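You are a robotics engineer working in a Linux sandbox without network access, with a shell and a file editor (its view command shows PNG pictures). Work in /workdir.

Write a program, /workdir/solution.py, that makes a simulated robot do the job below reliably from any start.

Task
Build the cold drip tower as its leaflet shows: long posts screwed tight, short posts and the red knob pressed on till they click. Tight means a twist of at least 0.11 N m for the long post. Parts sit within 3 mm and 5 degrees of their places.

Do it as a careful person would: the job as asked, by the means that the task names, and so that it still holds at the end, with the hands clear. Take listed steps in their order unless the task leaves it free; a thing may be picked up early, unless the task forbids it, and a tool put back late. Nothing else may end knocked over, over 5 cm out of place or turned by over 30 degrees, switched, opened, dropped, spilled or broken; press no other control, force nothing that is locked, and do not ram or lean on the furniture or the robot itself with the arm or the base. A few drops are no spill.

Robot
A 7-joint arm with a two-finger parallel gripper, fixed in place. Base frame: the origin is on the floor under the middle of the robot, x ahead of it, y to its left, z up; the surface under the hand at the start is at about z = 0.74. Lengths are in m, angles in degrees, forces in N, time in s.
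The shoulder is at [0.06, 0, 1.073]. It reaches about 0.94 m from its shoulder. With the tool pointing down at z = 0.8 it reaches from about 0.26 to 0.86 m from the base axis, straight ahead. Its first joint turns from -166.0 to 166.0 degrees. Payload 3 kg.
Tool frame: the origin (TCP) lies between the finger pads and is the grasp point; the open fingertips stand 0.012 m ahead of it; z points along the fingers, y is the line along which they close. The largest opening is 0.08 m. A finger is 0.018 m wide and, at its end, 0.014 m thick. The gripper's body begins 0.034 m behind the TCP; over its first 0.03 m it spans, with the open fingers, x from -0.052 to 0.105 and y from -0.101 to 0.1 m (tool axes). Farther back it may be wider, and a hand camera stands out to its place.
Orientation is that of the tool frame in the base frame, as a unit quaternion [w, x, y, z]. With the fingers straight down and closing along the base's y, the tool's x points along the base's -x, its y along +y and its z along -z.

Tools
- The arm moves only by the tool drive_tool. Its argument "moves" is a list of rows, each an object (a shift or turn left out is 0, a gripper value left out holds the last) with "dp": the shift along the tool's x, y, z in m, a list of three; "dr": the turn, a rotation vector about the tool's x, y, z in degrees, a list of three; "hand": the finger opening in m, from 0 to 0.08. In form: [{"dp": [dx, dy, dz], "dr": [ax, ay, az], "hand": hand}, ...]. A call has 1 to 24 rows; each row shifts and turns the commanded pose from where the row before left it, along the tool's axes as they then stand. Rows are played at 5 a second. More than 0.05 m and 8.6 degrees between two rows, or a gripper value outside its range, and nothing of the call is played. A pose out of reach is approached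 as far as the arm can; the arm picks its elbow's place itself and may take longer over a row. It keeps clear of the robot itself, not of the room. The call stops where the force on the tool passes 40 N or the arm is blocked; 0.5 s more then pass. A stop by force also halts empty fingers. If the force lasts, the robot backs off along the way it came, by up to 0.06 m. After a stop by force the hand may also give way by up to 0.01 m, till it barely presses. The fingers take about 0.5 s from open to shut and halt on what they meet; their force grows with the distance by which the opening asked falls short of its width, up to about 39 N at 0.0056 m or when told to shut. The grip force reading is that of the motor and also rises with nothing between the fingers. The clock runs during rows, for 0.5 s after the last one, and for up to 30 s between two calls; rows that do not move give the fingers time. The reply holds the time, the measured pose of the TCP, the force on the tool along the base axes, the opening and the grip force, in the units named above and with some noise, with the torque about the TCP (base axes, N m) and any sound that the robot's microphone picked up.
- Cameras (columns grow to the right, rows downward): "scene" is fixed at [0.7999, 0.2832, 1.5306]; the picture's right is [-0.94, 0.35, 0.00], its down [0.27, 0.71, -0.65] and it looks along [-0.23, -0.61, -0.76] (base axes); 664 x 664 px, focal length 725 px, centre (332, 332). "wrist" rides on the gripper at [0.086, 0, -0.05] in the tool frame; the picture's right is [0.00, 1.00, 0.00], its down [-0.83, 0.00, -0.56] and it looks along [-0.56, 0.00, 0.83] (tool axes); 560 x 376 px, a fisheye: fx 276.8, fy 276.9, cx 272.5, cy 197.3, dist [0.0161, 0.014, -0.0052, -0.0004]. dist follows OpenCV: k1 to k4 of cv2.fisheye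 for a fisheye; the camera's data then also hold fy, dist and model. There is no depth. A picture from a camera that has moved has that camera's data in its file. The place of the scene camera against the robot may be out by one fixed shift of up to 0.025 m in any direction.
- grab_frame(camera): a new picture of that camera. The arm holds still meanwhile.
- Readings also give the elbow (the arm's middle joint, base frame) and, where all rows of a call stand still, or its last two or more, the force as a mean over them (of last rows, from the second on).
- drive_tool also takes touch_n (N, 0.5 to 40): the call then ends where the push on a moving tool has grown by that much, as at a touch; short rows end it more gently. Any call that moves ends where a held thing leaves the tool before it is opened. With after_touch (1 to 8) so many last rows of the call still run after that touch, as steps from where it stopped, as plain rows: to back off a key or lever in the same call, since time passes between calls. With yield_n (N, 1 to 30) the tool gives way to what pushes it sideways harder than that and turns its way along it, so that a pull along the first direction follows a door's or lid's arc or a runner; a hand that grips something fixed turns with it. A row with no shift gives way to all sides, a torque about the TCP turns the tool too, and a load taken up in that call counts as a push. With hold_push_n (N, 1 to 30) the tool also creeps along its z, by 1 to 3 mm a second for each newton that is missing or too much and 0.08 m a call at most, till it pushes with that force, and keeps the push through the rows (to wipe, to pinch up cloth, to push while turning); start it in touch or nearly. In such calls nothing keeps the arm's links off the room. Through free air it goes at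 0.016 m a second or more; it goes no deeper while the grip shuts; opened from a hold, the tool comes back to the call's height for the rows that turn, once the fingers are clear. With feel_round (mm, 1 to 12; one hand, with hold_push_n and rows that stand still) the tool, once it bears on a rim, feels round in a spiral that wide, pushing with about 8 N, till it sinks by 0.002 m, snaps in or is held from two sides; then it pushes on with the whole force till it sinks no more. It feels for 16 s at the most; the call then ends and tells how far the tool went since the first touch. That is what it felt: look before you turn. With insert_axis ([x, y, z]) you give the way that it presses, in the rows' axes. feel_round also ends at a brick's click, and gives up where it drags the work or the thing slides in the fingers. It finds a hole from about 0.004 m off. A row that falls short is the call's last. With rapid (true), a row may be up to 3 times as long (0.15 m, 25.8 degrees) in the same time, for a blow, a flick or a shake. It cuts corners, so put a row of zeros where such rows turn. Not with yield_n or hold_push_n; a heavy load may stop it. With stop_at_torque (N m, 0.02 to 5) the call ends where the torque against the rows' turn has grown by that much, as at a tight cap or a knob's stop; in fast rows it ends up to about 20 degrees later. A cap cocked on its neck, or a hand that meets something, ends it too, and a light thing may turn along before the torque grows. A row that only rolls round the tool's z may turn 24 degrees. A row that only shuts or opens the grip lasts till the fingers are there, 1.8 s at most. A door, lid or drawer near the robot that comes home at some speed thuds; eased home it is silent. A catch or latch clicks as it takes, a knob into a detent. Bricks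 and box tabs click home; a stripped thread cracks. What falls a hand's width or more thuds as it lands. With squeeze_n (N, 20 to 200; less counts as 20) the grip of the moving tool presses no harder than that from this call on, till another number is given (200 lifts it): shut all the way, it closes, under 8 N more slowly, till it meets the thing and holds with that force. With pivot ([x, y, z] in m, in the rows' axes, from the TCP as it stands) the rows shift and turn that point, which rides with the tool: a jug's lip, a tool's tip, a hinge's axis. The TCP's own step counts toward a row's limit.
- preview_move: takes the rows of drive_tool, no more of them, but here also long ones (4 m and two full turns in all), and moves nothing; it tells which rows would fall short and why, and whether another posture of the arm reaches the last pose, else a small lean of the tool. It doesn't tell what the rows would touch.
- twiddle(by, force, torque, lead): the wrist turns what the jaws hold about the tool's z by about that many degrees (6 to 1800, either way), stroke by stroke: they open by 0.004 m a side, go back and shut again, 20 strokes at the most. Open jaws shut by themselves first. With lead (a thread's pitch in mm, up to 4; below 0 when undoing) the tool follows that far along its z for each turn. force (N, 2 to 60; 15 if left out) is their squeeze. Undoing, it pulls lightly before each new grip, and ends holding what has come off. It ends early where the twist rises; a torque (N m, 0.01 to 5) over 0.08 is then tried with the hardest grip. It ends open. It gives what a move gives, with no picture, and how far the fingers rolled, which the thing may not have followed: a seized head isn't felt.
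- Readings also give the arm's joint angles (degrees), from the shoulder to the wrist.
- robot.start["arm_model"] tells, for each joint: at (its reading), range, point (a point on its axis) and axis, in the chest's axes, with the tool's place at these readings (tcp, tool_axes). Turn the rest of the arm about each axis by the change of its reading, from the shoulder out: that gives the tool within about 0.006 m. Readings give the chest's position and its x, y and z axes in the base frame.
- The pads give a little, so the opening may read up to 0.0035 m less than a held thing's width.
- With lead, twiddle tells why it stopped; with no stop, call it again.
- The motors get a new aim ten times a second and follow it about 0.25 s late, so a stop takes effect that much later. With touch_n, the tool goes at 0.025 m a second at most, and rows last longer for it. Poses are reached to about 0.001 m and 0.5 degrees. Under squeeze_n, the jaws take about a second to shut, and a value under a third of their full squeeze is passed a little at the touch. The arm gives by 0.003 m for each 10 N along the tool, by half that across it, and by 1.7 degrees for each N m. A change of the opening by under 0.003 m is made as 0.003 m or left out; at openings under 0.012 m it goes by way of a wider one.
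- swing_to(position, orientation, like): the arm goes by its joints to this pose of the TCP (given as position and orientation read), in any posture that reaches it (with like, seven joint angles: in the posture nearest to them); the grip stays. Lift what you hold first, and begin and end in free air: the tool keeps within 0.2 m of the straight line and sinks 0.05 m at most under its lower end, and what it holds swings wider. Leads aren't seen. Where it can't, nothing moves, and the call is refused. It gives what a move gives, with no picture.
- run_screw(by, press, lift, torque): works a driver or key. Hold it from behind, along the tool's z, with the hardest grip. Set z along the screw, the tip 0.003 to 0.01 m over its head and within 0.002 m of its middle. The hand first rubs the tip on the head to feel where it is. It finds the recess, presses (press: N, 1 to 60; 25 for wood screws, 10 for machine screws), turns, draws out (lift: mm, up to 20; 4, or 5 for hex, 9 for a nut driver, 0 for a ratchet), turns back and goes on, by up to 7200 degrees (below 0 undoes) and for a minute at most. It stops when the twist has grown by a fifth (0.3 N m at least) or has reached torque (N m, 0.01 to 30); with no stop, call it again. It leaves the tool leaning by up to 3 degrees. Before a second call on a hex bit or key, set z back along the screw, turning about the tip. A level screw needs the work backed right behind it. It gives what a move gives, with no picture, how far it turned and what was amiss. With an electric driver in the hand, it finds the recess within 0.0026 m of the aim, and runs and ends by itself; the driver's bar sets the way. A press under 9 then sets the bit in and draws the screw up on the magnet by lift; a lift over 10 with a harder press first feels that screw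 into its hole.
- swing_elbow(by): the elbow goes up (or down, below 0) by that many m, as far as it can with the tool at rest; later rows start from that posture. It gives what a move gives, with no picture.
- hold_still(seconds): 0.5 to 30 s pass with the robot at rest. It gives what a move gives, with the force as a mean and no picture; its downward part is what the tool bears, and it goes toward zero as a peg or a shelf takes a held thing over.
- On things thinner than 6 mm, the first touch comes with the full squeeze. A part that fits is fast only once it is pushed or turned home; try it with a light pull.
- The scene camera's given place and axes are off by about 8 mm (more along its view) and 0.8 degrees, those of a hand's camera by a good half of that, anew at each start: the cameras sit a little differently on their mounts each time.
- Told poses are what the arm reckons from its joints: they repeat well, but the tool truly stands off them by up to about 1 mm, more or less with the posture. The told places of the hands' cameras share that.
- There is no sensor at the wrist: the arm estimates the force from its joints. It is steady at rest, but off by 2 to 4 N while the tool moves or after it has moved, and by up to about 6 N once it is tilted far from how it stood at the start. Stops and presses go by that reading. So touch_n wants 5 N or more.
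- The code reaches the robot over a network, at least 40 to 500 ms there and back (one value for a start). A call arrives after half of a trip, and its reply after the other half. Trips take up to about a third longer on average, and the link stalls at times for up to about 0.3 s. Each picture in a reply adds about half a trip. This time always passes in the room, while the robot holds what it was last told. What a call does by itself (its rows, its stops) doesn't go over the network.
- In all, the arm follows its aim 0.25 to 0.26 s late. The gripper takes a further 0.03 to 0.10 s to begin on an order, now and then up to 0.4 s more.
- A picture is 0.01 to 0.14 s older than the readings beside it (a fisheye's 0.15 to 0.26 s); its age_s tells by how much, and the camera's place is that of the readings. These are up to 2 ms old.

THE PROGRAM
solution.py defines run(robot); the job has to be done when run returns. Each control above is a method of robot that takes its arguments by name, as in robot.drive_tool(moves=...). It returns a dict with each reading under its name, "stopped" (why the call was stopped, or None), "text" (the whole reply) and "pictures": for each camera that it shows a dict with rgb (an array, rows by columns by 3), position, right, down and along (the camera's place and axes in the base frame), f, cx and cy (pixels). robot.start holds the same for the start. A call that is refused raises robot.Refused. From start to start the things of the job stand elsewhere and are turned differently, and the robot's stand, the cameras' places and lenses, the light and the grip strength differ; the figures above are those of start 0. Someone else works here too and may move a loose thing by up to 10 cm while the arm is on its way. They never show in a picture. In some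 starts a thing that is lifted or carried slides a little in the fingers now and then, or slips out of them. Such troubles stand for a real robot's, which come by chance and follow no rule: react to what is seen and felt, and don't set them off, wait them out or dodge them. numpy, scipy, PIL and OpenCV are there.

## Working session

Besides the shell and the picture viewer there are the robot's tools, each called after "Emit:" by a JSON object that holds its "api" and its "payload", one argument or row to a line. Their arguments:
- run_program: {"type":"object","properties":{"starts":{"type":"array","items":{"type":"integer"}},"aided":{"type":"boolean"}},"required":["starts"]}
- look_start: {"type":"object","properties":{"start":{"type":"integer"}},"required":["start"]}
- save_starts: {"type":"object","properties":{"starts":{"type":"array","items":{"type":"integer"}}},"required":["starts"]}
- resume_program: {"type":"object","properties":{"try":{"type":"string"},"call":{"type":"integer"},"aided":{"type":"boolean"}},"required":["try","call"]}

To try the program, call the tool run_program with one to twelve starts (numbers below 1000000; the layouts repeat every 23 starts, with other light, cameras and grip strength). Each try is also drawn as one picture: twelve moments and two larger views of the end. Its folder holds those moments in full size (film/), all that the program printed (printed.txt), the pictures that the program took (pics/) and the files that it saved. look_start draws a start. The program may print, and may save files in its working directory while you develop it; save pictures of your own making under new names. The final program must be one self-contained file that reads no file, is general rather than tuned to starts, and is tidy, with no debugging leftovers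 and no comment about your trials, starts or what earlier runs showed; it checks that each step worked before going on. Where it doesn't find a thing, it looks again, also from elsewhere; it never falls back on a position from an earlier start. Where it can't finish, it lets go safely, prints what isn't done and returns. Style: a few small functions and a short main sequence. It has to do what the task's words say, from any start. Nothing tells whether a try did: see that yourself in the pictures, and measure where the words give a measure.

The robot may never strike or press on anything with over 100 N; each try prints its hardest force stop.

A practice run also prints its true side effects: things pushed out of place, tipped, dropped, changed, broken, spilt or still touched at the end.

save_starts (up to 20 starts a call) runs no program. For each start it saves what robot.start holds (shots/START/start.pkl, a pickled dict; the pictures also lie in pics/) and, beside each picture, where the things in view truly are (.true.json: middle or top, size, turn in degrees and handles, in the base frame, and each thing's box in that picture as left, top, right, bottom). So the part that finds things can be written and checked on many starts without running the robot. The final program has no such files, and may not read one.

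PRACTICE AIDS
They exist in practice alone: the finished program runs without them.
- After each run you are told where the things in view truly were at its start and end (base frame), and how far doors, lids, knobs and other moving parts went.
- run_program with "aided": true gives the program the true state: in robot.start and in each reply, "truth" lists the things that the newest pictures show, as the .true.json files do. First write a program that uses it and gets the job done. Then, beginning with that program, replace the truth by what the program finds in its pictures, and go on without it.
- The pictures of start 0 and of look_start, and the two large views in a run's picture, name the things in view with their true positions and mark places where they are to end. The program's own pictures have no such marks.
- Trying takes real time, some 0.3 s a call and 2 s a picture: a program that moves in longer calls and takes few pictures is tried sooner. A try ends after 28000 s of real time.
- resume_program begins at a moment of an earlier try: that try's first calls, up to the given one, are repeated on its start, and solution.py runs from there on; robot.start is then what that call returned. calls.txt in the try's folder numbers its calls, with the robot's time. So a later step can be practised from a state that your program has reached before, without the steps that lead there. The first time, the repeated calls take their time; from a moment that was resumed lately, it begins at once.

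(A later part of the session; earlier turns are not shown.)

View /tmp/a.jpg

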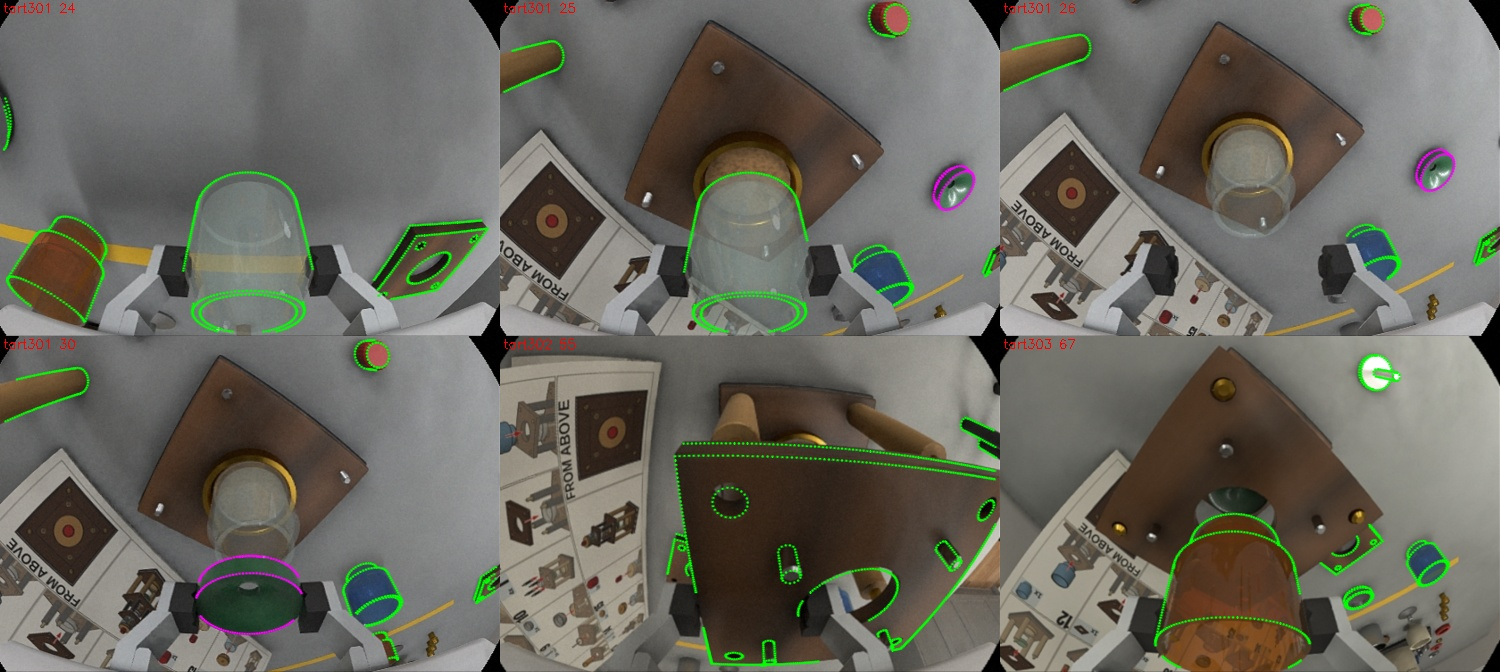

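```bash
cd /workdir && wc -l src/*.py && cat src/f_build.py
```

```text
  248 src/a_model.py
  246 src/b_see.py
  287 src/c_find.py
  221 src/d_arm.py
  502 src/e_job.py
  298 src/f_build.py
 1802 total


# ---------------------------------------------------------------- the tower

# The leaflet's steps: the part, what it goes on, where on that, and how far it goes in.
Step = namedtuple("Step", "kind carrier offset depth")
STEPS = [
    Step("coaster", "base", (0, 0, 22), 14),
    Step("carafe", "base", (0, 0, 30), 6),
    Step("collar", "carafe", (0, 0, 54), 6),
    *[Step("long post", "base", (x, y, 22), 11) for x, y in LONG_AT],
    Step("large shelf", "base", (0, 0, 127), 14),
    Step("amber glass", "large shelf", (0, 0, -10), 20),
    Step("filter", "amber glass", (0, 0, 4), 52),
    Step("spreader", "amber glass", (0, 0, 50), 6),
    *[Step("short post", "large shelf", (x, y, 10), 11) for x, y in SHORT_AT],
    Step("small shelf", "large shelf", (0, 0, 74), 14),
    Step("blue glass", "small shelf", (0, 0, -6), 16),
    Step("rod", "blue glass", (0, 0, 4.3), 52),
    Step("lid", "blue glass", (0, 0, 50), 24),
    Step("knob", "rod", (0, 0, 61.7), 9),
]
# How far above its place a part may still be once it is in: a thread or a snap holds it up, or the ring stops the fingers.
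SLACK = {"coaster": 13.8, "long post": 6.5, "short post": 5, "knob": 4.5}


def place_of(step, tower):
    return Thing(step.kind, first_of(step.carrier, tower).world(step.offset), tower[0].rot)


def next_step(bench):
    return STEPS[len(bench.tower) - 1]


def follow_tower(bench, view):
    """Brings the tower's place up to date from its topmost board; tells whether the picture shows it there."""
    board = [part for part in bench.tower if not part.round][-1]
    others = bench.others(board) + ([bench.carried()] if bench.held else [])
    fit = refine(board, [view], neighbours(board, others), (2, 2, 0.01, 0.01, 0.01, 1), (4, 3, 2, 2))
    wide = examine(board, [view], others, 9, 9, 0.5)
    fit = wide if wide.score > fit.score + 0.05 else fit
    log("  tower", fit.score, fit.thing.pos[:2] - board.pos[:2], turn_between(board.rot, fit.thing.rot)[2])  #DEV
    if fit.score > 1.5 * SURE:
        shift_tower(bench, board.at(board.pos), fit.thing)
    return fit.score > 1.5 * SURE


def shift_tower(bench, old, new):
    for part in bench.tower:
        part.take_place(part.moved_with(old, new))


def find_tower(bench):
    """Looks for the tower from several sides."""
    base = bench.tower[0]
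    views = look_around(bench, (base.pos + bench.tower[-1].pos) / 2, 270, (-45, 45, 135))
    overhead = Overhead(views, base.pos, 200)
    fit = max((examine(guess, views, bench.others(base), 9) for guess in [base] + overhead.standing("base")[:3]),
              key=lambda f: f.score)
    log("  TOWER AGAIN", fit.score, fit.thing.pos - base.pos)  #DEV
    if fit.score < SURE:
        raise Trouble("the base is not to be seen")
    spin = (turn_between(base.rot, fit.thing.rot)[2] + 45) % 90 - 45
    shift_tower(bench, base.at(base.pos), Pose(fit.thing.pos, base.rot @ turn(UP * spin)))


def fetch(bench, kind):
    """Takes a part of that kind with the hand upright; what can only be had aslant is first moved to a free spot."""
    def awkwardness(part):
        pose = choose_grasp(part, bench.obstacles(part))
        if bench.tower[0].distance(np.r_[part.middle[:2], TABLE]) < 0:
            return -99
        return tilt_of(pose) - min(20, *clearance([pose], hand_points(40), bench.obstacles(part))) if pose else 99

    part = min((part for part in bench.loose if part.kind == kind), key=awkwardness)
    for _ in range(4):
        take(bench, part)
        if bench.grip.lean > 177 and by_its_body(part, bench.arm):
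            return part
        set_down(bench)
    raise Trouble(f"the {kind} cannot be taken upright")


def rod_aside(bench, view):
    """How far the top of the rod stands aside; it has some play in its seat."""
    top, others = tip_of(first_of("rod", bench.tower)), [bench.carried()]
    near, wide = (refine(slide([top], [view], others, lattice(reach, 0.4, *LEVEL)), [view], others) for reach in (1.3, 10))
    fit = wide if wide.score > near.score + 0.08 else near
    log("  rod top", near.score, wide.score, fit.thing.pos - top.pos)  #DEV
    return (fit.thing.pos - top.pos) * (fit.score > 1.5 * SURE)


def aim(bench, step):
    """Holds the part over its place and measures both in one picture; gives the place, and how far aside to enter."""
    carrier, on_rod = first_of(step.carrier, bench.tower), step.kind in ("lid", "knob")
    place = bring(bench, [place_of(step, bench.tower)], step.depth + 20 + 22 * on_rod, carrier)
    view, before = bench.arm.look(), carrier.at(carrier.pos)
    measure_grip(bench, view)
    if bench.grip.lean < (177 if step.kind in FASTEN else 168) or not by_its_body(bench.held, bench.arm):
        raise Trouble(f"the {step.kind} hangs badly in the fingers")
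    if not follow_tower(bench, view):
        raise Trouble("the tower is not where it was")
    if carrier.round:
        others = bench.others(carrier) + [bench.carried()]
        fit = refine(carrier, [view], others, (0.3, 0.3, 0.01, 0.01, 0.01, 0.01), (3, 2, 2))
        log("  carrier", fit.score, fit.thing.pos[:2] - carrier.pos[:2])  #DEV
        carrier.take_place(fit.thing)
    return place.moved_with(before, carrier), rod_aside(bench, view) if on_rod else np.zeros(3)


def insert(bench, step, place, aside):
    """Lowers the held part into its place; if it stops short, pushes a little harder and then feels round."""
    def seated():
        log("  down", bench.carried().pos - place.pos)  #DEV
        return arm.clicked or bench.carried().pos[2] - place.pos[2] < SLACK.get(step.kind, 3.3)

    arm, arm.clicked = bench.arm, False
    entry = place.at(place.pos + aside * (step.depth + 16) / (step.depth + 8))
    arm.move(raised(bench.tool_for(entry), step.depth + 8), step=4)
    for force in (6, 8):
        arm.feel_to(Pose(arm.pose.pos + place.pos - bench.carried().pos - UP * 8, arm.pose.rot), force)
        check_grip(bench)
        if seated():
            return
    log("  FELT")  #DEV
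    arm.follow([arm.pose] * 5, hold_push_n=8, feel_round=3)
    check_grip(bench)
    if not seated():
        raise Trouble(f"the {step.kind} does not go into its place")


def screw_tight(arm, place):
    """Turns a long post till it holds against the twist asked; tells whether it did."""
    for _ in range(4):
        arm.call("twiddle", by=1440, force=15, torque=0.16, lead=1.0)
        log("  rolled", arm.reply.get("fingers rolled"))  #DEV
        if "torque asked" in (arm.reply["stopped"] or ""):
            return True
    return False


def press_home(arm, place):
    """Presses a part on by its sides and, failing that, with the fingertips on its top; tells whether it clicked."""
    if not arm.clicked:
        arm.press(28)
    if not arm.clicked:
        top = place.solids[0].z1 if place.kind == "short post" else place.height
        arm.jaws(GRIPS[place.kind][1] + 10)
        arm.move(Pose(place.pos + UP * (top + 19), arm.pose.rot), step=6, still=2)
        arm.jaws(9)
        arm.press(35)
        log("  TOP PRESS")  #DEV
        arm.move(raised(arm.pose, 6))
    return arm.clicked


FASTEN = {"long post": screw_tight, "short post": press_home, "knob": press_home}


def matches(part, place):
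    askew = 0 if part.round else abs((turn_between(place.rot, part.rot)[2] + 45) % 90 - 45)
    return length(part.middle - place.middle) < 3 and max(part.lean, askew) < 5


def sits(bench, step, part, views):
    """Whether the pictures show the part in its place."""
    place, carrier = place_of(step, bench.tower), first_of(step.carrier, bench.tower)
    others = [other for other in bench.others(part) if other is not carrier]
    fit = refine(place, views, others, (1, 1, 0.3, 0.5, 0.5, 1), (4, 3, 2, 2))
    log("  placed", fit.score, fit.thing.middle - place.middle, fit.thing.lean)  #DEV
    part.take_place(place)
    return fit.score > SURE and matches(fit.thing, place)


def confirm(bench, step, part):
    """Checks that the part sits in its place: in one picture, or in doubt from all round."""
    view = bench.arm.look()
    follow_tower(bench, view)
    if not sits(bench, step, part, [view]):
        log("  DOUBT")  #DEV
        bench.arm.jaws(80)
        return sits(bench, step, part, look_around(bench, part.middle, 150, (-60, 45, 150)))
    return True


def recover(bench):
    """After a mishap: stands a part that is still held on the table, or finds the one that fell."""
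    arm = bench.arm
    if holds(bench):
        arm.move(within_reach(raised(arm.pose, 70)), step=10)
        set_down(bench)
        find_tower(bench)
    elif bench.held:
        bench.lost = bench.held
        let_go(bench)
    else:
        arm.jaws(max(30, arm.width + 8))
        arm.move(within_reach(raised(arm.pose, 70)), step=15)
    if bench.lost:
        find_again(bench, bench.lost)


def clear_way(bench):
    """Moves aside the parts that would be hard to get at by their turn, unless the next few steps make that easier."""
    tower = list(bench.tower)
    for step in STEPS[len(tower) - 1:]:
        tower.append(place_of(step, tower))
    order = [part.kind for part in tower]

    def grasp_after(part, count):
        waiting = [t for t in bench.loose if t is not part and t.kind not in order[:count]]
        return choose_grasp(part, tower[:count] + waiting + bench.fixed, 8)

    for part in sorted(bench.movable(), key=lambda t: -t.height):
        its_turn = order.index(part.kind) + LOOKS[part.kind].count - 1
        late = grasp_after(part, its_turn)
        if late and tilt_of(late) < 25:
            continue
        now = choose_grasp(part, bench.obstacles(part), 8)
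        if late and (not now or tilt_of(now) > tilt_of(late) - 15):
            continue
        if now or not grasp_after(part, min(its_turn, len(bench.tower) + 4)):
            log("CLEAR", part.kind)  #DEV
            take(bench, part)
            set_down(bench)


def mount(bench, step):
    """One step of the leaflet. A part counts to the tower as soon as it is in, so that nothing fast is pulled at."""
    place = place_of(step, bench.tower)
    part = next((t for t in bench.loose if t.kind == step.kind and matches(t, place)), None)
    if part is None or step.kind in FASTEN:
        part = fetch(bench, step.kind)
        place, aside = aim(bench, step)
        insert(bench, step, place, aside)
    bench.loose.remove(part)
    bench.tower.append(part)
    part.take_place(place)
    bench.held = None
    fast = step.kind in FASTEN and FASTEN[step.kind](bench.arm, place)
    draw_back(bench.arm, step.kind)
    if not confirm(bench, step, part) and not fast:
        bench.loose.append(bench.tower.pop())
        find_again(bench, part)
        raise Trouble(f"the {step.kind} did not stay in its place")
    if fast or step.kind not in FASTEN:
        bench.done.append(step)


def attempt(bench, action, *arguments):
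    """Does the action and tells whether it worked; after a mishap it frees the hand again."""
    try:
        action(bench, *arguments)
        return True
    except Trouble as trouble:
        log("  TROUBLE", trouble)  #DEV
        print(f"A mishap: {trouble}.")
    if action is not recover and not any(attempt(bench, recover) for _ in range(3)):
        raise Trouble("a mishap could not be made good")
    return False


def build(bench):
    """Goes through the leaflet; a step that goes wrong is begun afresh."""
    tries = Counter()
    while len(bench.tower) <= len(STEPS):
        step = next_step(bench)
        save_state(bench, step.kind)  #DEV
        tries[step] += 1
        if tries[step] > 7:
            raise Trouble(f"the {step.kind} could not be put in")
        if tries[step] == 1 and len(bench.tower) in (1, 4, 8, 12) and not attempt(bench, clear_way):
            attempt(bench, clear_way)
        attempt(bench, mount, step)


def stand_back(bench):
    """Lowers what is still held till it bears, lets go, and takes the hand away from the work."""
    arm = bench.arm
    with suppress(Trouble):
        if holds(bench):
            arm.feel_to(Pose(np.r_[arm.pose.pos[:2], TABLE], arm.pose.rot))
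            let_go(bench)
        bench.travel(Pose(polar(bench.middle, 370, 1080), frame(bench.middle)))


def run(robot):
    bench = Bench(robot)
    if STATE: globals()["survey"] = lambda b: (load_state(b, STATE), b.done.extend(STEPS[:len(b.tower) - 1]))  #DEV
    try:
        survey(bench)
        build(bench)
    except Trouble as trouble:
        print(f"Stopped, as {trouble}.")
    save_state(bench, "end")  #DEV
    stand_back(bench)
    left = [step.kind for step in STEPS if step not in bench.done]
    print(f"Not done: {', '.join(left)}." if left else "The tower is built.")
```

```bash
cd /workdir && cat src/a_model.py src/b_see.py
```

```text
"""Builds the cold drip tower of the leaflet.

Lengths are in mm and angles in degrees, except where they pass to or from the robot.
"""
from collections import Counter, namedtuple
from contextlib import suppress
from copy import copy
from functools import cached_property
from itertools import combinations, compress, product

import cv2
import numpy as np
from scipy.ndimage import maximum_filter1d
from scipy.optimize import least_squares
from scipy.spatial.transform import Rotation

TABLE = 740.0
LEVEL, UP = np.eye(3)[:2], np.eye(3)[2]
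SHOULDER = np.array([60.0, 0.0, 1073.0])


class Trouble(Exception):
    """A step did not work."""


# ---------------------------------------------------------------- shapes

Solid = namedtuple("Solid", "round hx hy z0 z1 x y")
Ring = namedtuple("Ring", "r z x y", defaults=(0, 0))


def cyl(r, z0, z1, x=0, y=0):
    return Solid(True, r, r, z0, z1, x, y)


def box(hx, hy, z0, z1, x=0, y=0):
    return Solid(False, hx, hy, z0, z1, x, y)


def corners(d):
    return [(d, d), (-d, d), (-d, -d), (d, -d)]


LONG_AT, SHORT_AT = corners(51), corners(33)

# Each kind of part: its solids, and further circles that show on it. The origin is under its middle.
SHAPES = {
    "base": ([box(68, 68, 6, 22), box(70, 70, 0, 6), cyl(33, 22, 36)] + [cyl(2.5, 22, 33, *c) for c in LONG_AT],
             [Ring(29, 36)]),
    "coaster": ([cyl(27.3, 0, 8.1)], [Ring(27.3, 0.8)]),
    "carafe": ([cyl(27, 0, 44), cyl(21, 56, 60)], [Ring(18.2, 59.8), Ring(27, 2.2)]),
    "collar": ([cyl(23, 6, 15), cyl(17, 0, 6)], []),
    "long post": ([cyl(10.9, 0, 105.2), cyl(4.2, 105.2, 117.4)], []),
    "large shelf": ([box(65, 65, 0, 10)] + [cyl(2.8, 10, 21, *c) for c in SHORT_AT],
                    [Ring(23.2, 10)] + [Ring(4.9, 10, *c) for c in LONG_AT]),
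    "amber glass": ([cyl(27, 20, 56.4), cyl(22, 0, 20)], [Ring(24.2, 56), Ring(22, 1.5)]),
    "filter": ([cyl(18.3, 0, 5.7), cyl(3.9, 5.7, 42.4)], [Ring(18.3, 1)]),
    "spreader": ([cyl(27.1, 6, 15), cyl(22.6, 0, 6)], [Ring(24, 15)]),
    "short post": ([cyl(7.7, 0, 64.2), cyl(3.2, 64.2, 76.5)], []),
    "small shelf": ([box(44, 44, 0, 10)], [Ring(21.2, 10)] + [Ring(4, 10, *c) for c in SHORT_AT]),
    "blue glass": ([cyl(29, 16, 56), cyl(20, 0, 16)], [Ring(26.6, 56)]),
    "rod": ([cyl(3.4, 4, 71), cyl(1.7, 0, 4)], []),
    "brass tip": ([cyl(3.4, 0, 7.3), cyl(2.8, 7.3, 8)], []),
    "lid": ([cyl(28.9, 6, 14), cyl(24.2, 0, 6)], [Ring(4.3, 14)]),
    "knob": ([cyl(10.9, 0, 14), cyl(9, 14, 16.1)], [Ring(3.6, 0)]),
    "stand": ([box(20, 20, 0, 5), cyl(10.6, 5, 26)], []),
    "leaflet front": ([box(150, 210, -0.1, 0, -150), box(146, 202, -0.1, 0, -146)], []),
}
# The heights at which a solid ends without a sharp edge.
ROUNDED = {("coaster", 0), ("carafe", 0), ("carafe", 44), ("carafe", 56), ("amber glass", 0), ("filter", 0),
           ("rod", 4), ("knob", 14), ("brass tip", 0)}


def turn(vector):
    return Rotation.from_rotvec(vector, degrees=True).as_matrix()


def turn_between(a, b):
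    """The rotation vector that takes axes a to axes b, in the axes a."""
    return Rotation.from_matrix(a.T @ b).as_rotvec(degrees=True)


def heading(v):
    return float(np.degrees(np.arctan2(v[1], v[0])))


def azimuth(p):
    return heading(p[:2] - SHOULDER[:2])


def polar(angle, r, z):
    return turn(UP * angle) @ [r, 0, z] + SHOULDER * [1, 1, 0]


def length(v):
    return np.linalg.norm(v, axis=-1)


def skin(solids, spacing):
    """Points on the faces of the solids."""
    points = []
    for s in solids:
        counts = [max(3, int(size / spacing) + 2) for size in (2 * s.hx, 2 * s.hy)] + [int((s.z1 - s.z0) / spacing) + 2]
        spans = [np.linspace(-1, 1, count) for count in counts]
        p = np.stack(np.meshgrid(*spans, indexing="ij"), -1).reshape(-1, 3)
        p = p[abs(p).max(1) == 1]
        if s.round:
            p[:, :2] *= (abs(p[:, :2]).max(1) / (length(p[:, :2]) + 1e-9))[:, None]
        points.append(p * [s.hx, s.hy, (s.z1 - s.z0) / 2] + [s.x, s.y, (s.z0 + s.z1) / 2])
    return np.vstack(points)


class Thing:
    """A rigid shape at a place."""

    def __init__(self, kind, pos, rot=None, solids=None):
        self.kind, self.pos = kind, np.array(pos, float)
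        self.rot = np.eye(3) if rot is None else rot
        self.solids, self.rings = SHAPES.get(kind, (solids, []))
        self.round = self.solids[0].round

    def at(self, pos, rot=None):
        return Thing(self.kind, pos, self.rot if rot is None else rot, self.solids)

    def take_place(self, other):
        self.pos, self.rot = other.pos, other.rot

    def moved_with(self, old, new):
        """Carried along by something that goes from the old place to the new one."""
        spin = Rotation.from_matrix(new.rot @ old.rot.T).as_matrix()
        return self.at(new.pos + spin @ (self.pos - old.pos), spin @ self.rot)

    def world(self, points):
        return np.asarray(points, float) @ self.rot.T + self.pos

    def local(self, points):
        return (points - self.pos) @ self.rot

    @property
    def height(self):
        return max(s.z1 for s in self.solids)

    @property
    def radius(self):
        return self.solids[0].hx * (1 if self.round else 1.42)

    @property
    def middle(self):
        return self.world(UP * self.height / 2)

    @property
    def lean(self):
        return float(np.degrees(np.arccos(np.clip(self.rot[2, 2], -1, 1))))

    @property
    def fallen(self):
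        return self.lean > 45

    @property
    def points(self):
        return self.world(skin(self.solids, 9))

    @property
    def bottom(self):
        return self.points[:, 2].min()

    @property
    def inverted(self):
        return self.lean > 135

    def flipped(self):
        """Turned over, with its main solid where it was."""
        return self.at(self.world(UP * (self.solids[0].z0 + self.solids[0].z1)), self.rot * [1, -1, -1])

    def spun(self, angle):
        return self.nudged(np.r_[0, 0, 0, 0, 0, angle])

    def nudged(self, step):
        """Shifted by step[:3] and turned about its middle by step[3:]."""
        spin = turn(step[3:])
        return self.at(self.middle + spin @ (self.pos - self.middle) + step[:3], spin @ self.rot)

    def distance(self, points):
        """How far the points are from the shape; below zero inside it."""
        p, best = self.local(points), np.inf
        for s in self.solids:
            x, y = abs(p[..., 0] - s.x), abs(p[..., 1] - s.y)
            gaps = [np.hypot(x, y) - s.hx] if s.round else [x - s.hx, y - s.hy]
            gaps = np.array(gaps + [np.maximum(s.z0 - p[..., 2], p[..., 2] - s.z1)])
            outside = np.sqrt((np.maximum(gaps, 0) ** 2).sum(0))
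            best = np.minimum(best, outside + np.minimum(gaps.max(0), 0))
        return best

    def hides(self, eye, points, margin):
        """Which points the shape, grown by the margin, hides from the eye."""
        start = self.local(eye)
        way = self.local(points) - start + 1e-9
        hidden = np.zeros(way.shape[:-1], bool)
        for s in self.solids:
            low = np.array([s.x - s.hx, s.y - s.hy, s.z0]) - margin
            high = np.array([s.x + s.hx, s.y + s.hy, s.z1]) + margin
            a, b = (low - start) / way, (high - start) / way
            enter, leave = np.minimum(a, b).max(-1), np.maximum(a, b).min(-1)
            if s.round:
                off = start[:2] - (s.x, s.y)
                flat = (way[..., :2] ** 2).sum(-1)
                mid = -(way[..., :2] @ off) / flat
                half = np.sqrt(np.maximum(mid ** 2 - (off @ off - (s.hx + margin) ** 2) / flat, 0))
                enter, leave = np.maximum(enter, mid - half), np.minimum(leave, mid + half)
            hidden |= np.maximum(enter, 0) < np.minimum(leave, 1)
        return hidden

    def curves(self, eye, spacing):
        """The edges and outlines as seen from the eye: chains of points in the thing's own axes."""
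        def line(a, b):
            return np.linspace(a, b, int(length(np.subtract(a, b)) / spacing) + 2)

        def circle(r, z, x, y):
            a = np.linspace(0, 2 * np.pi, max(9, int(6.3 * r / spacing)))
            return np.c_[x + r * np.cos(a), y + r * np.sin(a), z + 0 * a]

        eye, chains = self.local(eye), [circle(*ring) for ring in self.rings]
        for s in self.solids:
            if s.round:
                chains += [circle(s.hx, z, s.x, s.y) for z in (s.z0, s.z1) if (self.kind, z) not in ROUNDED]
                off = eye[:2] - (s.x, s.y)
                spread = np.arccos(min(1, s.hx / (length(off) + 1e-9)))
                for a in np.arctan2(off[1], off[0]) + np.array([-spread, spread]):
                    x, y = s.x + s.hx * np.cos(a), s.y + s.hx * np.sin(a)
                    chains.append(line((x, y, s.z0), (x, y, s.z1)))
            else:
                for z, (i, (u, v)) in product((s.z0, s.z1), enumerate(corners(1))):
                    a, b = corners(1)[i - 1]
                    chains.append(line((s.x + u * s.hx, s.y + v * s.hy, z), (s.x + a * s.hx, s.y + b * s.hy, z)))
        return chains


FITTINGS = [box(12, 15, -88, -51, -41), box(19, 14, -76, -40, 87), box(25, 7, -100, -66, 55), cyl(55, -260, -110)]


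def hand_shape(opening):
    """The gripper's body and its fingers, in the tool's axes."""
    solids = [box(20, 101, -62, -35), box(31, 103, -110, -62)]
    for side in (-1, 1):
        y = side * opening / 2
        solids += [box(9.5, 7, -10, 12, 0, y + side * 7), box(10.5, 7, -20, -10, 0, y + side * 14),
                   box(10.5, 7, -35, -20, 0, y + side * 19)]
    return solids


# ---------------------------------------------------------------- pictures

def sample(image, uv):
    """The image's values at the pixel places uv, of any shape."""
    flat = uv.reshape(-1, 2).astype(np.float32)
    padded = np.resize(flat, (len(flat) // 1024 + 1, 1024, 2))
    values = cv2.remap(image, padded, None, cv2.INTER_LINEAR, borderMode=cv2.BORDER_REPLICATE)
    return values.reshape(-1, *image.shape[2:])[:len(flat)].reshape(uv.shape[:-1] + image.shape[2:])


def edge_flow(tone, grain=None):
    """At each pixel, the direction of the edge as a vector of twice its angle; short where the edge is faint."""
    gx, gy = (cv2.Sobel(tone, cv2.CV_32F, i, 1 - i) / 8 for i in (1, 0))
    xx, xy, yy = (np.einsum("ijk,ijk->ij", a, b) for a, b in ((gx, gx), (gx, gy), (gy, gy)))
    grain = grain or float(np.sqrt(np.median(xx + yy))) + 0.004
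    return np.dstack([xx - yy, 2 * xy]) / (xx + yy + (2.5 * grain) ** 2)[..., None]


class View:
    """A picture of the wrist camera, with where the camera and the hand stood."""

    def __init__(self, picture, tool, tool_axes, opening):
        self.rgb = np.asarray(picture["rgb"], np.uint8)
        self.focal = np.array([picture["f"], picture["fy"]])
        self.centre = np.array([picture["cx"], picture["cy"]])
        self.lens = np.r_[np.asarray(picture["dist"], float)[::-1], 1.0]
        self.eye = np.array(picture["position"]) * 1000
        self.axes = Rotation.from_matrix(np.c_[picture["right"], picture["down"], picture["along"]]).as_matrix()
        self.hand = Thing("hand", tool, tool_axes, hand_shape(opening))
        self.tone = np.log(cv2.GaussianBlur(self.rgb.astype(np.float32), (0, 0), 0.7) + 25)
        middle = self.tone[20:-60:3, 60:-60:3].reshape(-1, 3)
        greyest = np.argsort(np.ptp(middle, axis=1))[:len(middle) // 4]
        grey = np.ptp(middle - np.median(middle[greyest], 0), axis=1) < 0.06
        self.tone -= np.median(middle[grey] - middle[grey, 1:2], 0) + np.median(middle[grey, 1])
        self.flow = edge_flow(self.tone)

    def correct(self, error):
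        """Shifts and turns the camera in its own axes; a seventh number raises it."""
        self.eye, self.axes = self.eye + self.axes @ error[:3] + UP * sum(error[6:]), self.axes @ turn(error[3:6])

    def project(self, points):
        q = (points - self.eye) @ self.axes
        r = np.hypot(q[..., 0], q[..., 1]) + 1e-9
        angle = np.arctan2(r, q[..., 2])
        return self.centre + self.focal * q[..., :2] * (angle * np.polyval(self.lens, np.minimum(angle, 1.4) ** 2) / r)[..., None]

    def rays(self, uv):
        """Unit rays through pixels, in the camera's axes."""
        m = (uv - self.centre) / self.focal
        angle = r = length(m) + 1e-9
        for _ in range(5):
            angle = r / np.polyval(self.lens, angle ** 2)
        return np.concatenate([m * (np.sin(angle) / r)[..., None], np.cos(angle)[..., None]], -1)

    def inside(self, uv):
        size = np.array(self.rgb.shape[1::-1])
        return (uv > 4).all(-1) & (uv < size - 5).all(-1) & (length((uv - self.centre) / self.focal) < 1.07)

    @cached_property
    def open_area(self):
        """A picture that is 1 where the lens shows something other than the hand."""
        uv = np.dstack(np.meshgrid(*map(np.arange, self.rgb.shape[1::-1])))[::4, ::4] + 1.5
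        clear = self.inside(uv) & ~self.hand.hides(self.eye, self.eye + 200 * self.rays(uv) @ self.axes.T, 4)
        return cv2.resize(clear.astype(np.float32), None, fx=4, fy=4)

    def sees(self, points, others):
        """Which of the points show in the picture, past the hand and the other things."""
        seen = self.inside(self.project(points))
        for other in [self.hand] + list(others):
            if seen.any():
                seen[seen] = ~other.hides(self.eye, points[seen], 0.6 if other is self.hand else -0.2)
        return seen

    def outline(self, thing, others, spacing=3.0):
        """The thing's visible edge points in its own axes, and their normals in the picture."""
        if (thing.middle - self.eye) @ self.axes[:, 2] < 0.25 * length(thing.middle - self.eye):
            return np.zeros((0, 3)), np.zeros((0, 2))
        step = spacing * length(thing.middle - self.eye) / self.focal[0]
        chains = thing.curves(self.eye, step)
        starts, own = np.vstack([c[:-1] for c in chains]), np.vstack([c[1:] for c in chains])
        ahead = np.vstack([np.vstack([c[2:], c[1] if length(c[0] - c[-1]) < 1e-6 else c[-1]]) for c in chains])
        points = thing.world(own)
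        along = self.project(thing.world(ahead)) - self.project(thing.world(starts))
        seen = self.sees(points, [thing] + others) & (length(along) > 0.8)
        self.ids = np.concatenate([[i] * (len(c) - 1) for i, c in enumerate(chains)])[seen]  #DEV
        along = along[seen] / length(along[seen])[:, None]
        return own[seen], np.c_[-along[:, 1], along[:, 0]]

    def without(self, things):
        """The same view, with the edges that the things account for faded."""
        view, kept = copy(self), np.ones(self.rgb.shape[:2], np.float32)
        for thing in things:
            own, _ = self.outline(thing, neighbours(thing, things), 1.5)
            columns, rows = self.project(thing.world(own)).round().astype(int).T
            kept[rows, columns] = 0.3
        view.flow = self.flow * cv2.erode(kept, np.ones((3, 3)))[..., None]
        return view

    def edge_offsets(self, uv, normals, reach):
        """How far along each normal the nearest clear edge lies, and how clear it is (0 to 1)."""
        steps = np.arange(-reach - 2, reach + 2.1, 0.5)
        tones = sample(self.tone, uv[:, None] + steps[:, None] * normals[:, None])
        slope = length(tones[:, 2:] - tones[:, :-2])
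        left, mid, right, steps = slope[:, :-2], slope[:, 1:-1], slope[:, 2:], steps[2:-2]
        peaks = np.sqrt(mid) * ((mid >= left) & (mid > right)) * np.exp(-(steps / reach) ** 2)
        best = np.arange(len(uv)), peaks.argmax(1)
        a, b, c = left[best], mid[best], right[best]
        offsets = steps[best[1]] + np.clip(0.25 * (c - a) / (2 * b - a - c + 1e-9), -0.25, 0.25)
        agree = self.agreement(uv + offsets[:, None] * normals, normals)
        return offsets, np.clip(agree, 0, 1) * (peaks[best] > 0)

    def agreement(self, uv, normals):
        """Near 1 where the picture has an edge across the normal; 0 on average elsewhere."""
        x, y = normals[..., 0], normals[..., 1]
        flow = sample(self.flow, uv)
        return flow[..., 0] * (x * x - y * y) + flow[..., 1] * 2 * x * y


Fit = namedtuple("Fit", "thing score count")
NOTHING = Fit(None, 0.0, 0)
FLAT = (30, 30, 0.01, 0.01, 0.01, 20)


def lattice(reach, step, *axes):
    """Shifts up to the reach along each of the axes."""
    span = np.arange(-(reach // step), reach // step + 1) * step
    return np.array(list(product(span, repeat=len(axes)))) @ axes


def slide(guesses, views, others, shifts):
    """Of the guesses, each with any of the shifts, the one whose outline best meets the edges of the pictures."""
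    best = -np.inf, guesses[0]
    for guess in guesses:
        total, count = np.zeros(len(shifts)), 20
        for view in views:
            own, normals = view.outline(guess, others, 5.0)
            if len(own):
                total += view.agreement(view.project(guess.world(own) + shifts[:, None]), normals).sum(1)
                count += len(own)
        if total.max() / count > best[0] and total.any():
            best = total.max() / count, guess.at(guess.pos + shifts[total.argmax()])
    return best[1]


def edge_rows(thing, view, others, reach):
    """One row for each edge point: how it moves with the thing (6), how far off it is, how clear it is."""
    own, normals = view.outline(thing, others)
    if not len(own):
        return np.zeros((0, 8))
    uv = view.project(thing.world(own))
    slopes = np.column_stack([((view.project(thing.nudged(step).world(own)) - uv) * normals).sum(1) / 0.05
                              for step in np.eye(6) * 0.05])
    if thing.round:
        slopes[:, 3:] -= np.outer(slopes[:, 3:] @ thing.rot[:, 2], thing.rot[:, 2])
    return np.column_stack([slopes, *view.edge_offsets(uv, normals, reach)])


def solve(slopes, offsets, clear, freedom, moved, scale):
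    """A robust least-squares step, held back by the freedom of each unknown."""
    step, prior = np.zeros(len(moved)), np.diag(1 / np.square(freedom, dtype=float))
    for _ in range(4):
        weights = clear / (1 + ((offsets - slopes @ step) / scale) ** 2)
        step = np.linalg.solve(slopes.T * weights @ slopes + prior, slopes.T @ (weights * offsets) - prior @ moved)
    return step


def refine(thing, views, others, freedom=FLAT, reaches=(3, 2.5, 2, 1.5, 1.5)):
    """Fits the thing's outline to the edges. The freedom tells how far it may shift and turn."""
    moved = np.zeros(6)
    for reach in reaches:
        rows = np.vstack([edge_rows(thing, view, others, reach) for view in views] + [np.zeros((0, 8))])
        if not len(rows):
            return Fit(thing, 0.0, 0)
        slopes, offsets, clear = rows[:, :6], rows[:, 6], rows[:, 7]
        step = solve(slopes, offsets, clear, freedom, moved, 0.35 * reach)
        thing, moved = thing.nudged(step), moved + step
    return Fit(thing, float(np.mean(clear * np.exp(-(offsets - slopes @ step) ** 2))), len(rows))


# ---------------------------------------------------------------- the camera's mounting

def match_features(views):
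    """Pairs of rays to the same spot: the two views' numbers and the two rays in the camera's axes."""
    sift, found, pairs = cv2.SIFT_create(contrastThreshold=0.015), [], []
    for view in views:
        spots, marks = sift.detectAndCompute(cv2.cvtColor(view.rgb, cv2.COLOR_RGB2GRAY), None)
        uv = np.array([spot.pt for spot in spots]) - 0.25
        keep = sample(view.open_area, uv) > 0.99
        found.append((view.rays(uv[keep]), marks[keep]))
    for i, j in combinations(range(len(views)), 2):
        for near in cv2.BFMatcher().knnMatch(found[i][1], found[j][1], k=2):
            if len(near) == 2 and near[0].distance < 0.75 * near[1].distance:
                pairs.append(np.r_[i, j, found[i][0][near[0].queryIdx], found[j][0][near[0].trainIdx]])
    return np.array(pairs)


def intersect(views, pairs, error):
    """Where the paired rays meet, by how many pixels they miss, and whether they meet plausibly."""
    axes = np.array([view.axes for view in views])
    eyes, axes = np.array([view.eye for view in views]) + axes @ error[:3], axes @ turn(error[3:])
    i, j = pairs[:, :2].astype(int).T
    a, b = np.einsum("nij,nj->ni", axes[i], pairs[:, 2:5]), np.einsum("nij,nj->ni", axes[j], pairs[:, 5:])
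    gap, normal = eyes[j] - eyes[i], np.cross(a, b)
    sine = length(normal) + 1e-9
    s, t = ((np.cross(gap, ray) * normal).sum(1) / sine ** 2 for ray in (b, a))
    points = eyes[i] + a * s[:, None]
    miss = (gap * normal).sum(1) / sine / np.hypot(s, t) * views[0].focal[0]
    return points, miss, (np.minimum(s, t) > 110) & (s < 800) & (sine > 0.12) & (points[:, 2] > TABLE - 40)


def error_from_features(views, pairs):
    """The camera's shift and turn on its mount, roughly."""
    error = np.zeros(6)
    _, miss, sound = intersect(views, pairs, error)
    pairs = pairs[sound & (abs(miss) < 20)]
    for scale in (4, 1, 0.4):
        error = least_squares(lambda e: np.r_[intersect(views, pairs, e)[1], e[:3] / 40], error,
                              loss="cauchy", f_scale=scale).x
    return error


def error_from_edges(views, things, reach):
    """What is left of the camera's error, from one fit of all things in all views."""
    blocks, size = [], 7 + 6 * len(views) + 3 * len(things)
    for (i, view), (j, thing) in product(enumerate(views), enumerate(things)):
        rows = edge_rows(thing, view, neighbours(thing, things), reach)
        lever = np.cross(thing.middle - view.eye, view.axes.T).T * np.pi / 180
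        block = np.zeros((len(rows), size + 2))
        block[:, :6] = np.c_[-rows[:, :3] @ view.axes, rows[:, :3] @ lever - rows[:, 3:6] @ view.axes]
        block[:, 6] = -rows[:, 2]
        block[:, 7 + 6 * i:13 + 6 * i] = block[:, :6]
        block[:, 7 + 6 * len(views) + 3 * j + np.arange(3)] = rows[:, [0, 1, 5]]
        block[:, size:] = rows[:, 6:]
        blocks.append(block)
    rows = np.vstack(blocks)
    freedom = [9] * 7 + [0.15, 0.15, 0.15, 0.015, 0.015, 0.015] * len(views) + [5] * (3 * len(things))
    step = solve(rows[:, :size], rows[:, size], rows[:, -1] / 4, freedom, np.zeros(size), 0.35 * reach)
    for thing, (x, y, yaw) in zip(things, step[7 + 6 * len(views):].reshape(-1, 3)):
        thing.take_place(thing.nudged(np.r_[x, y, 0, 0, 0, yaw]))
    return step[:7]


def neighbours(thing, things):
    return [t for t in things if t is not thing and length(t.pos[:2] - thing.pos[:2]) < 110 + t.radius + thing.radius]
```

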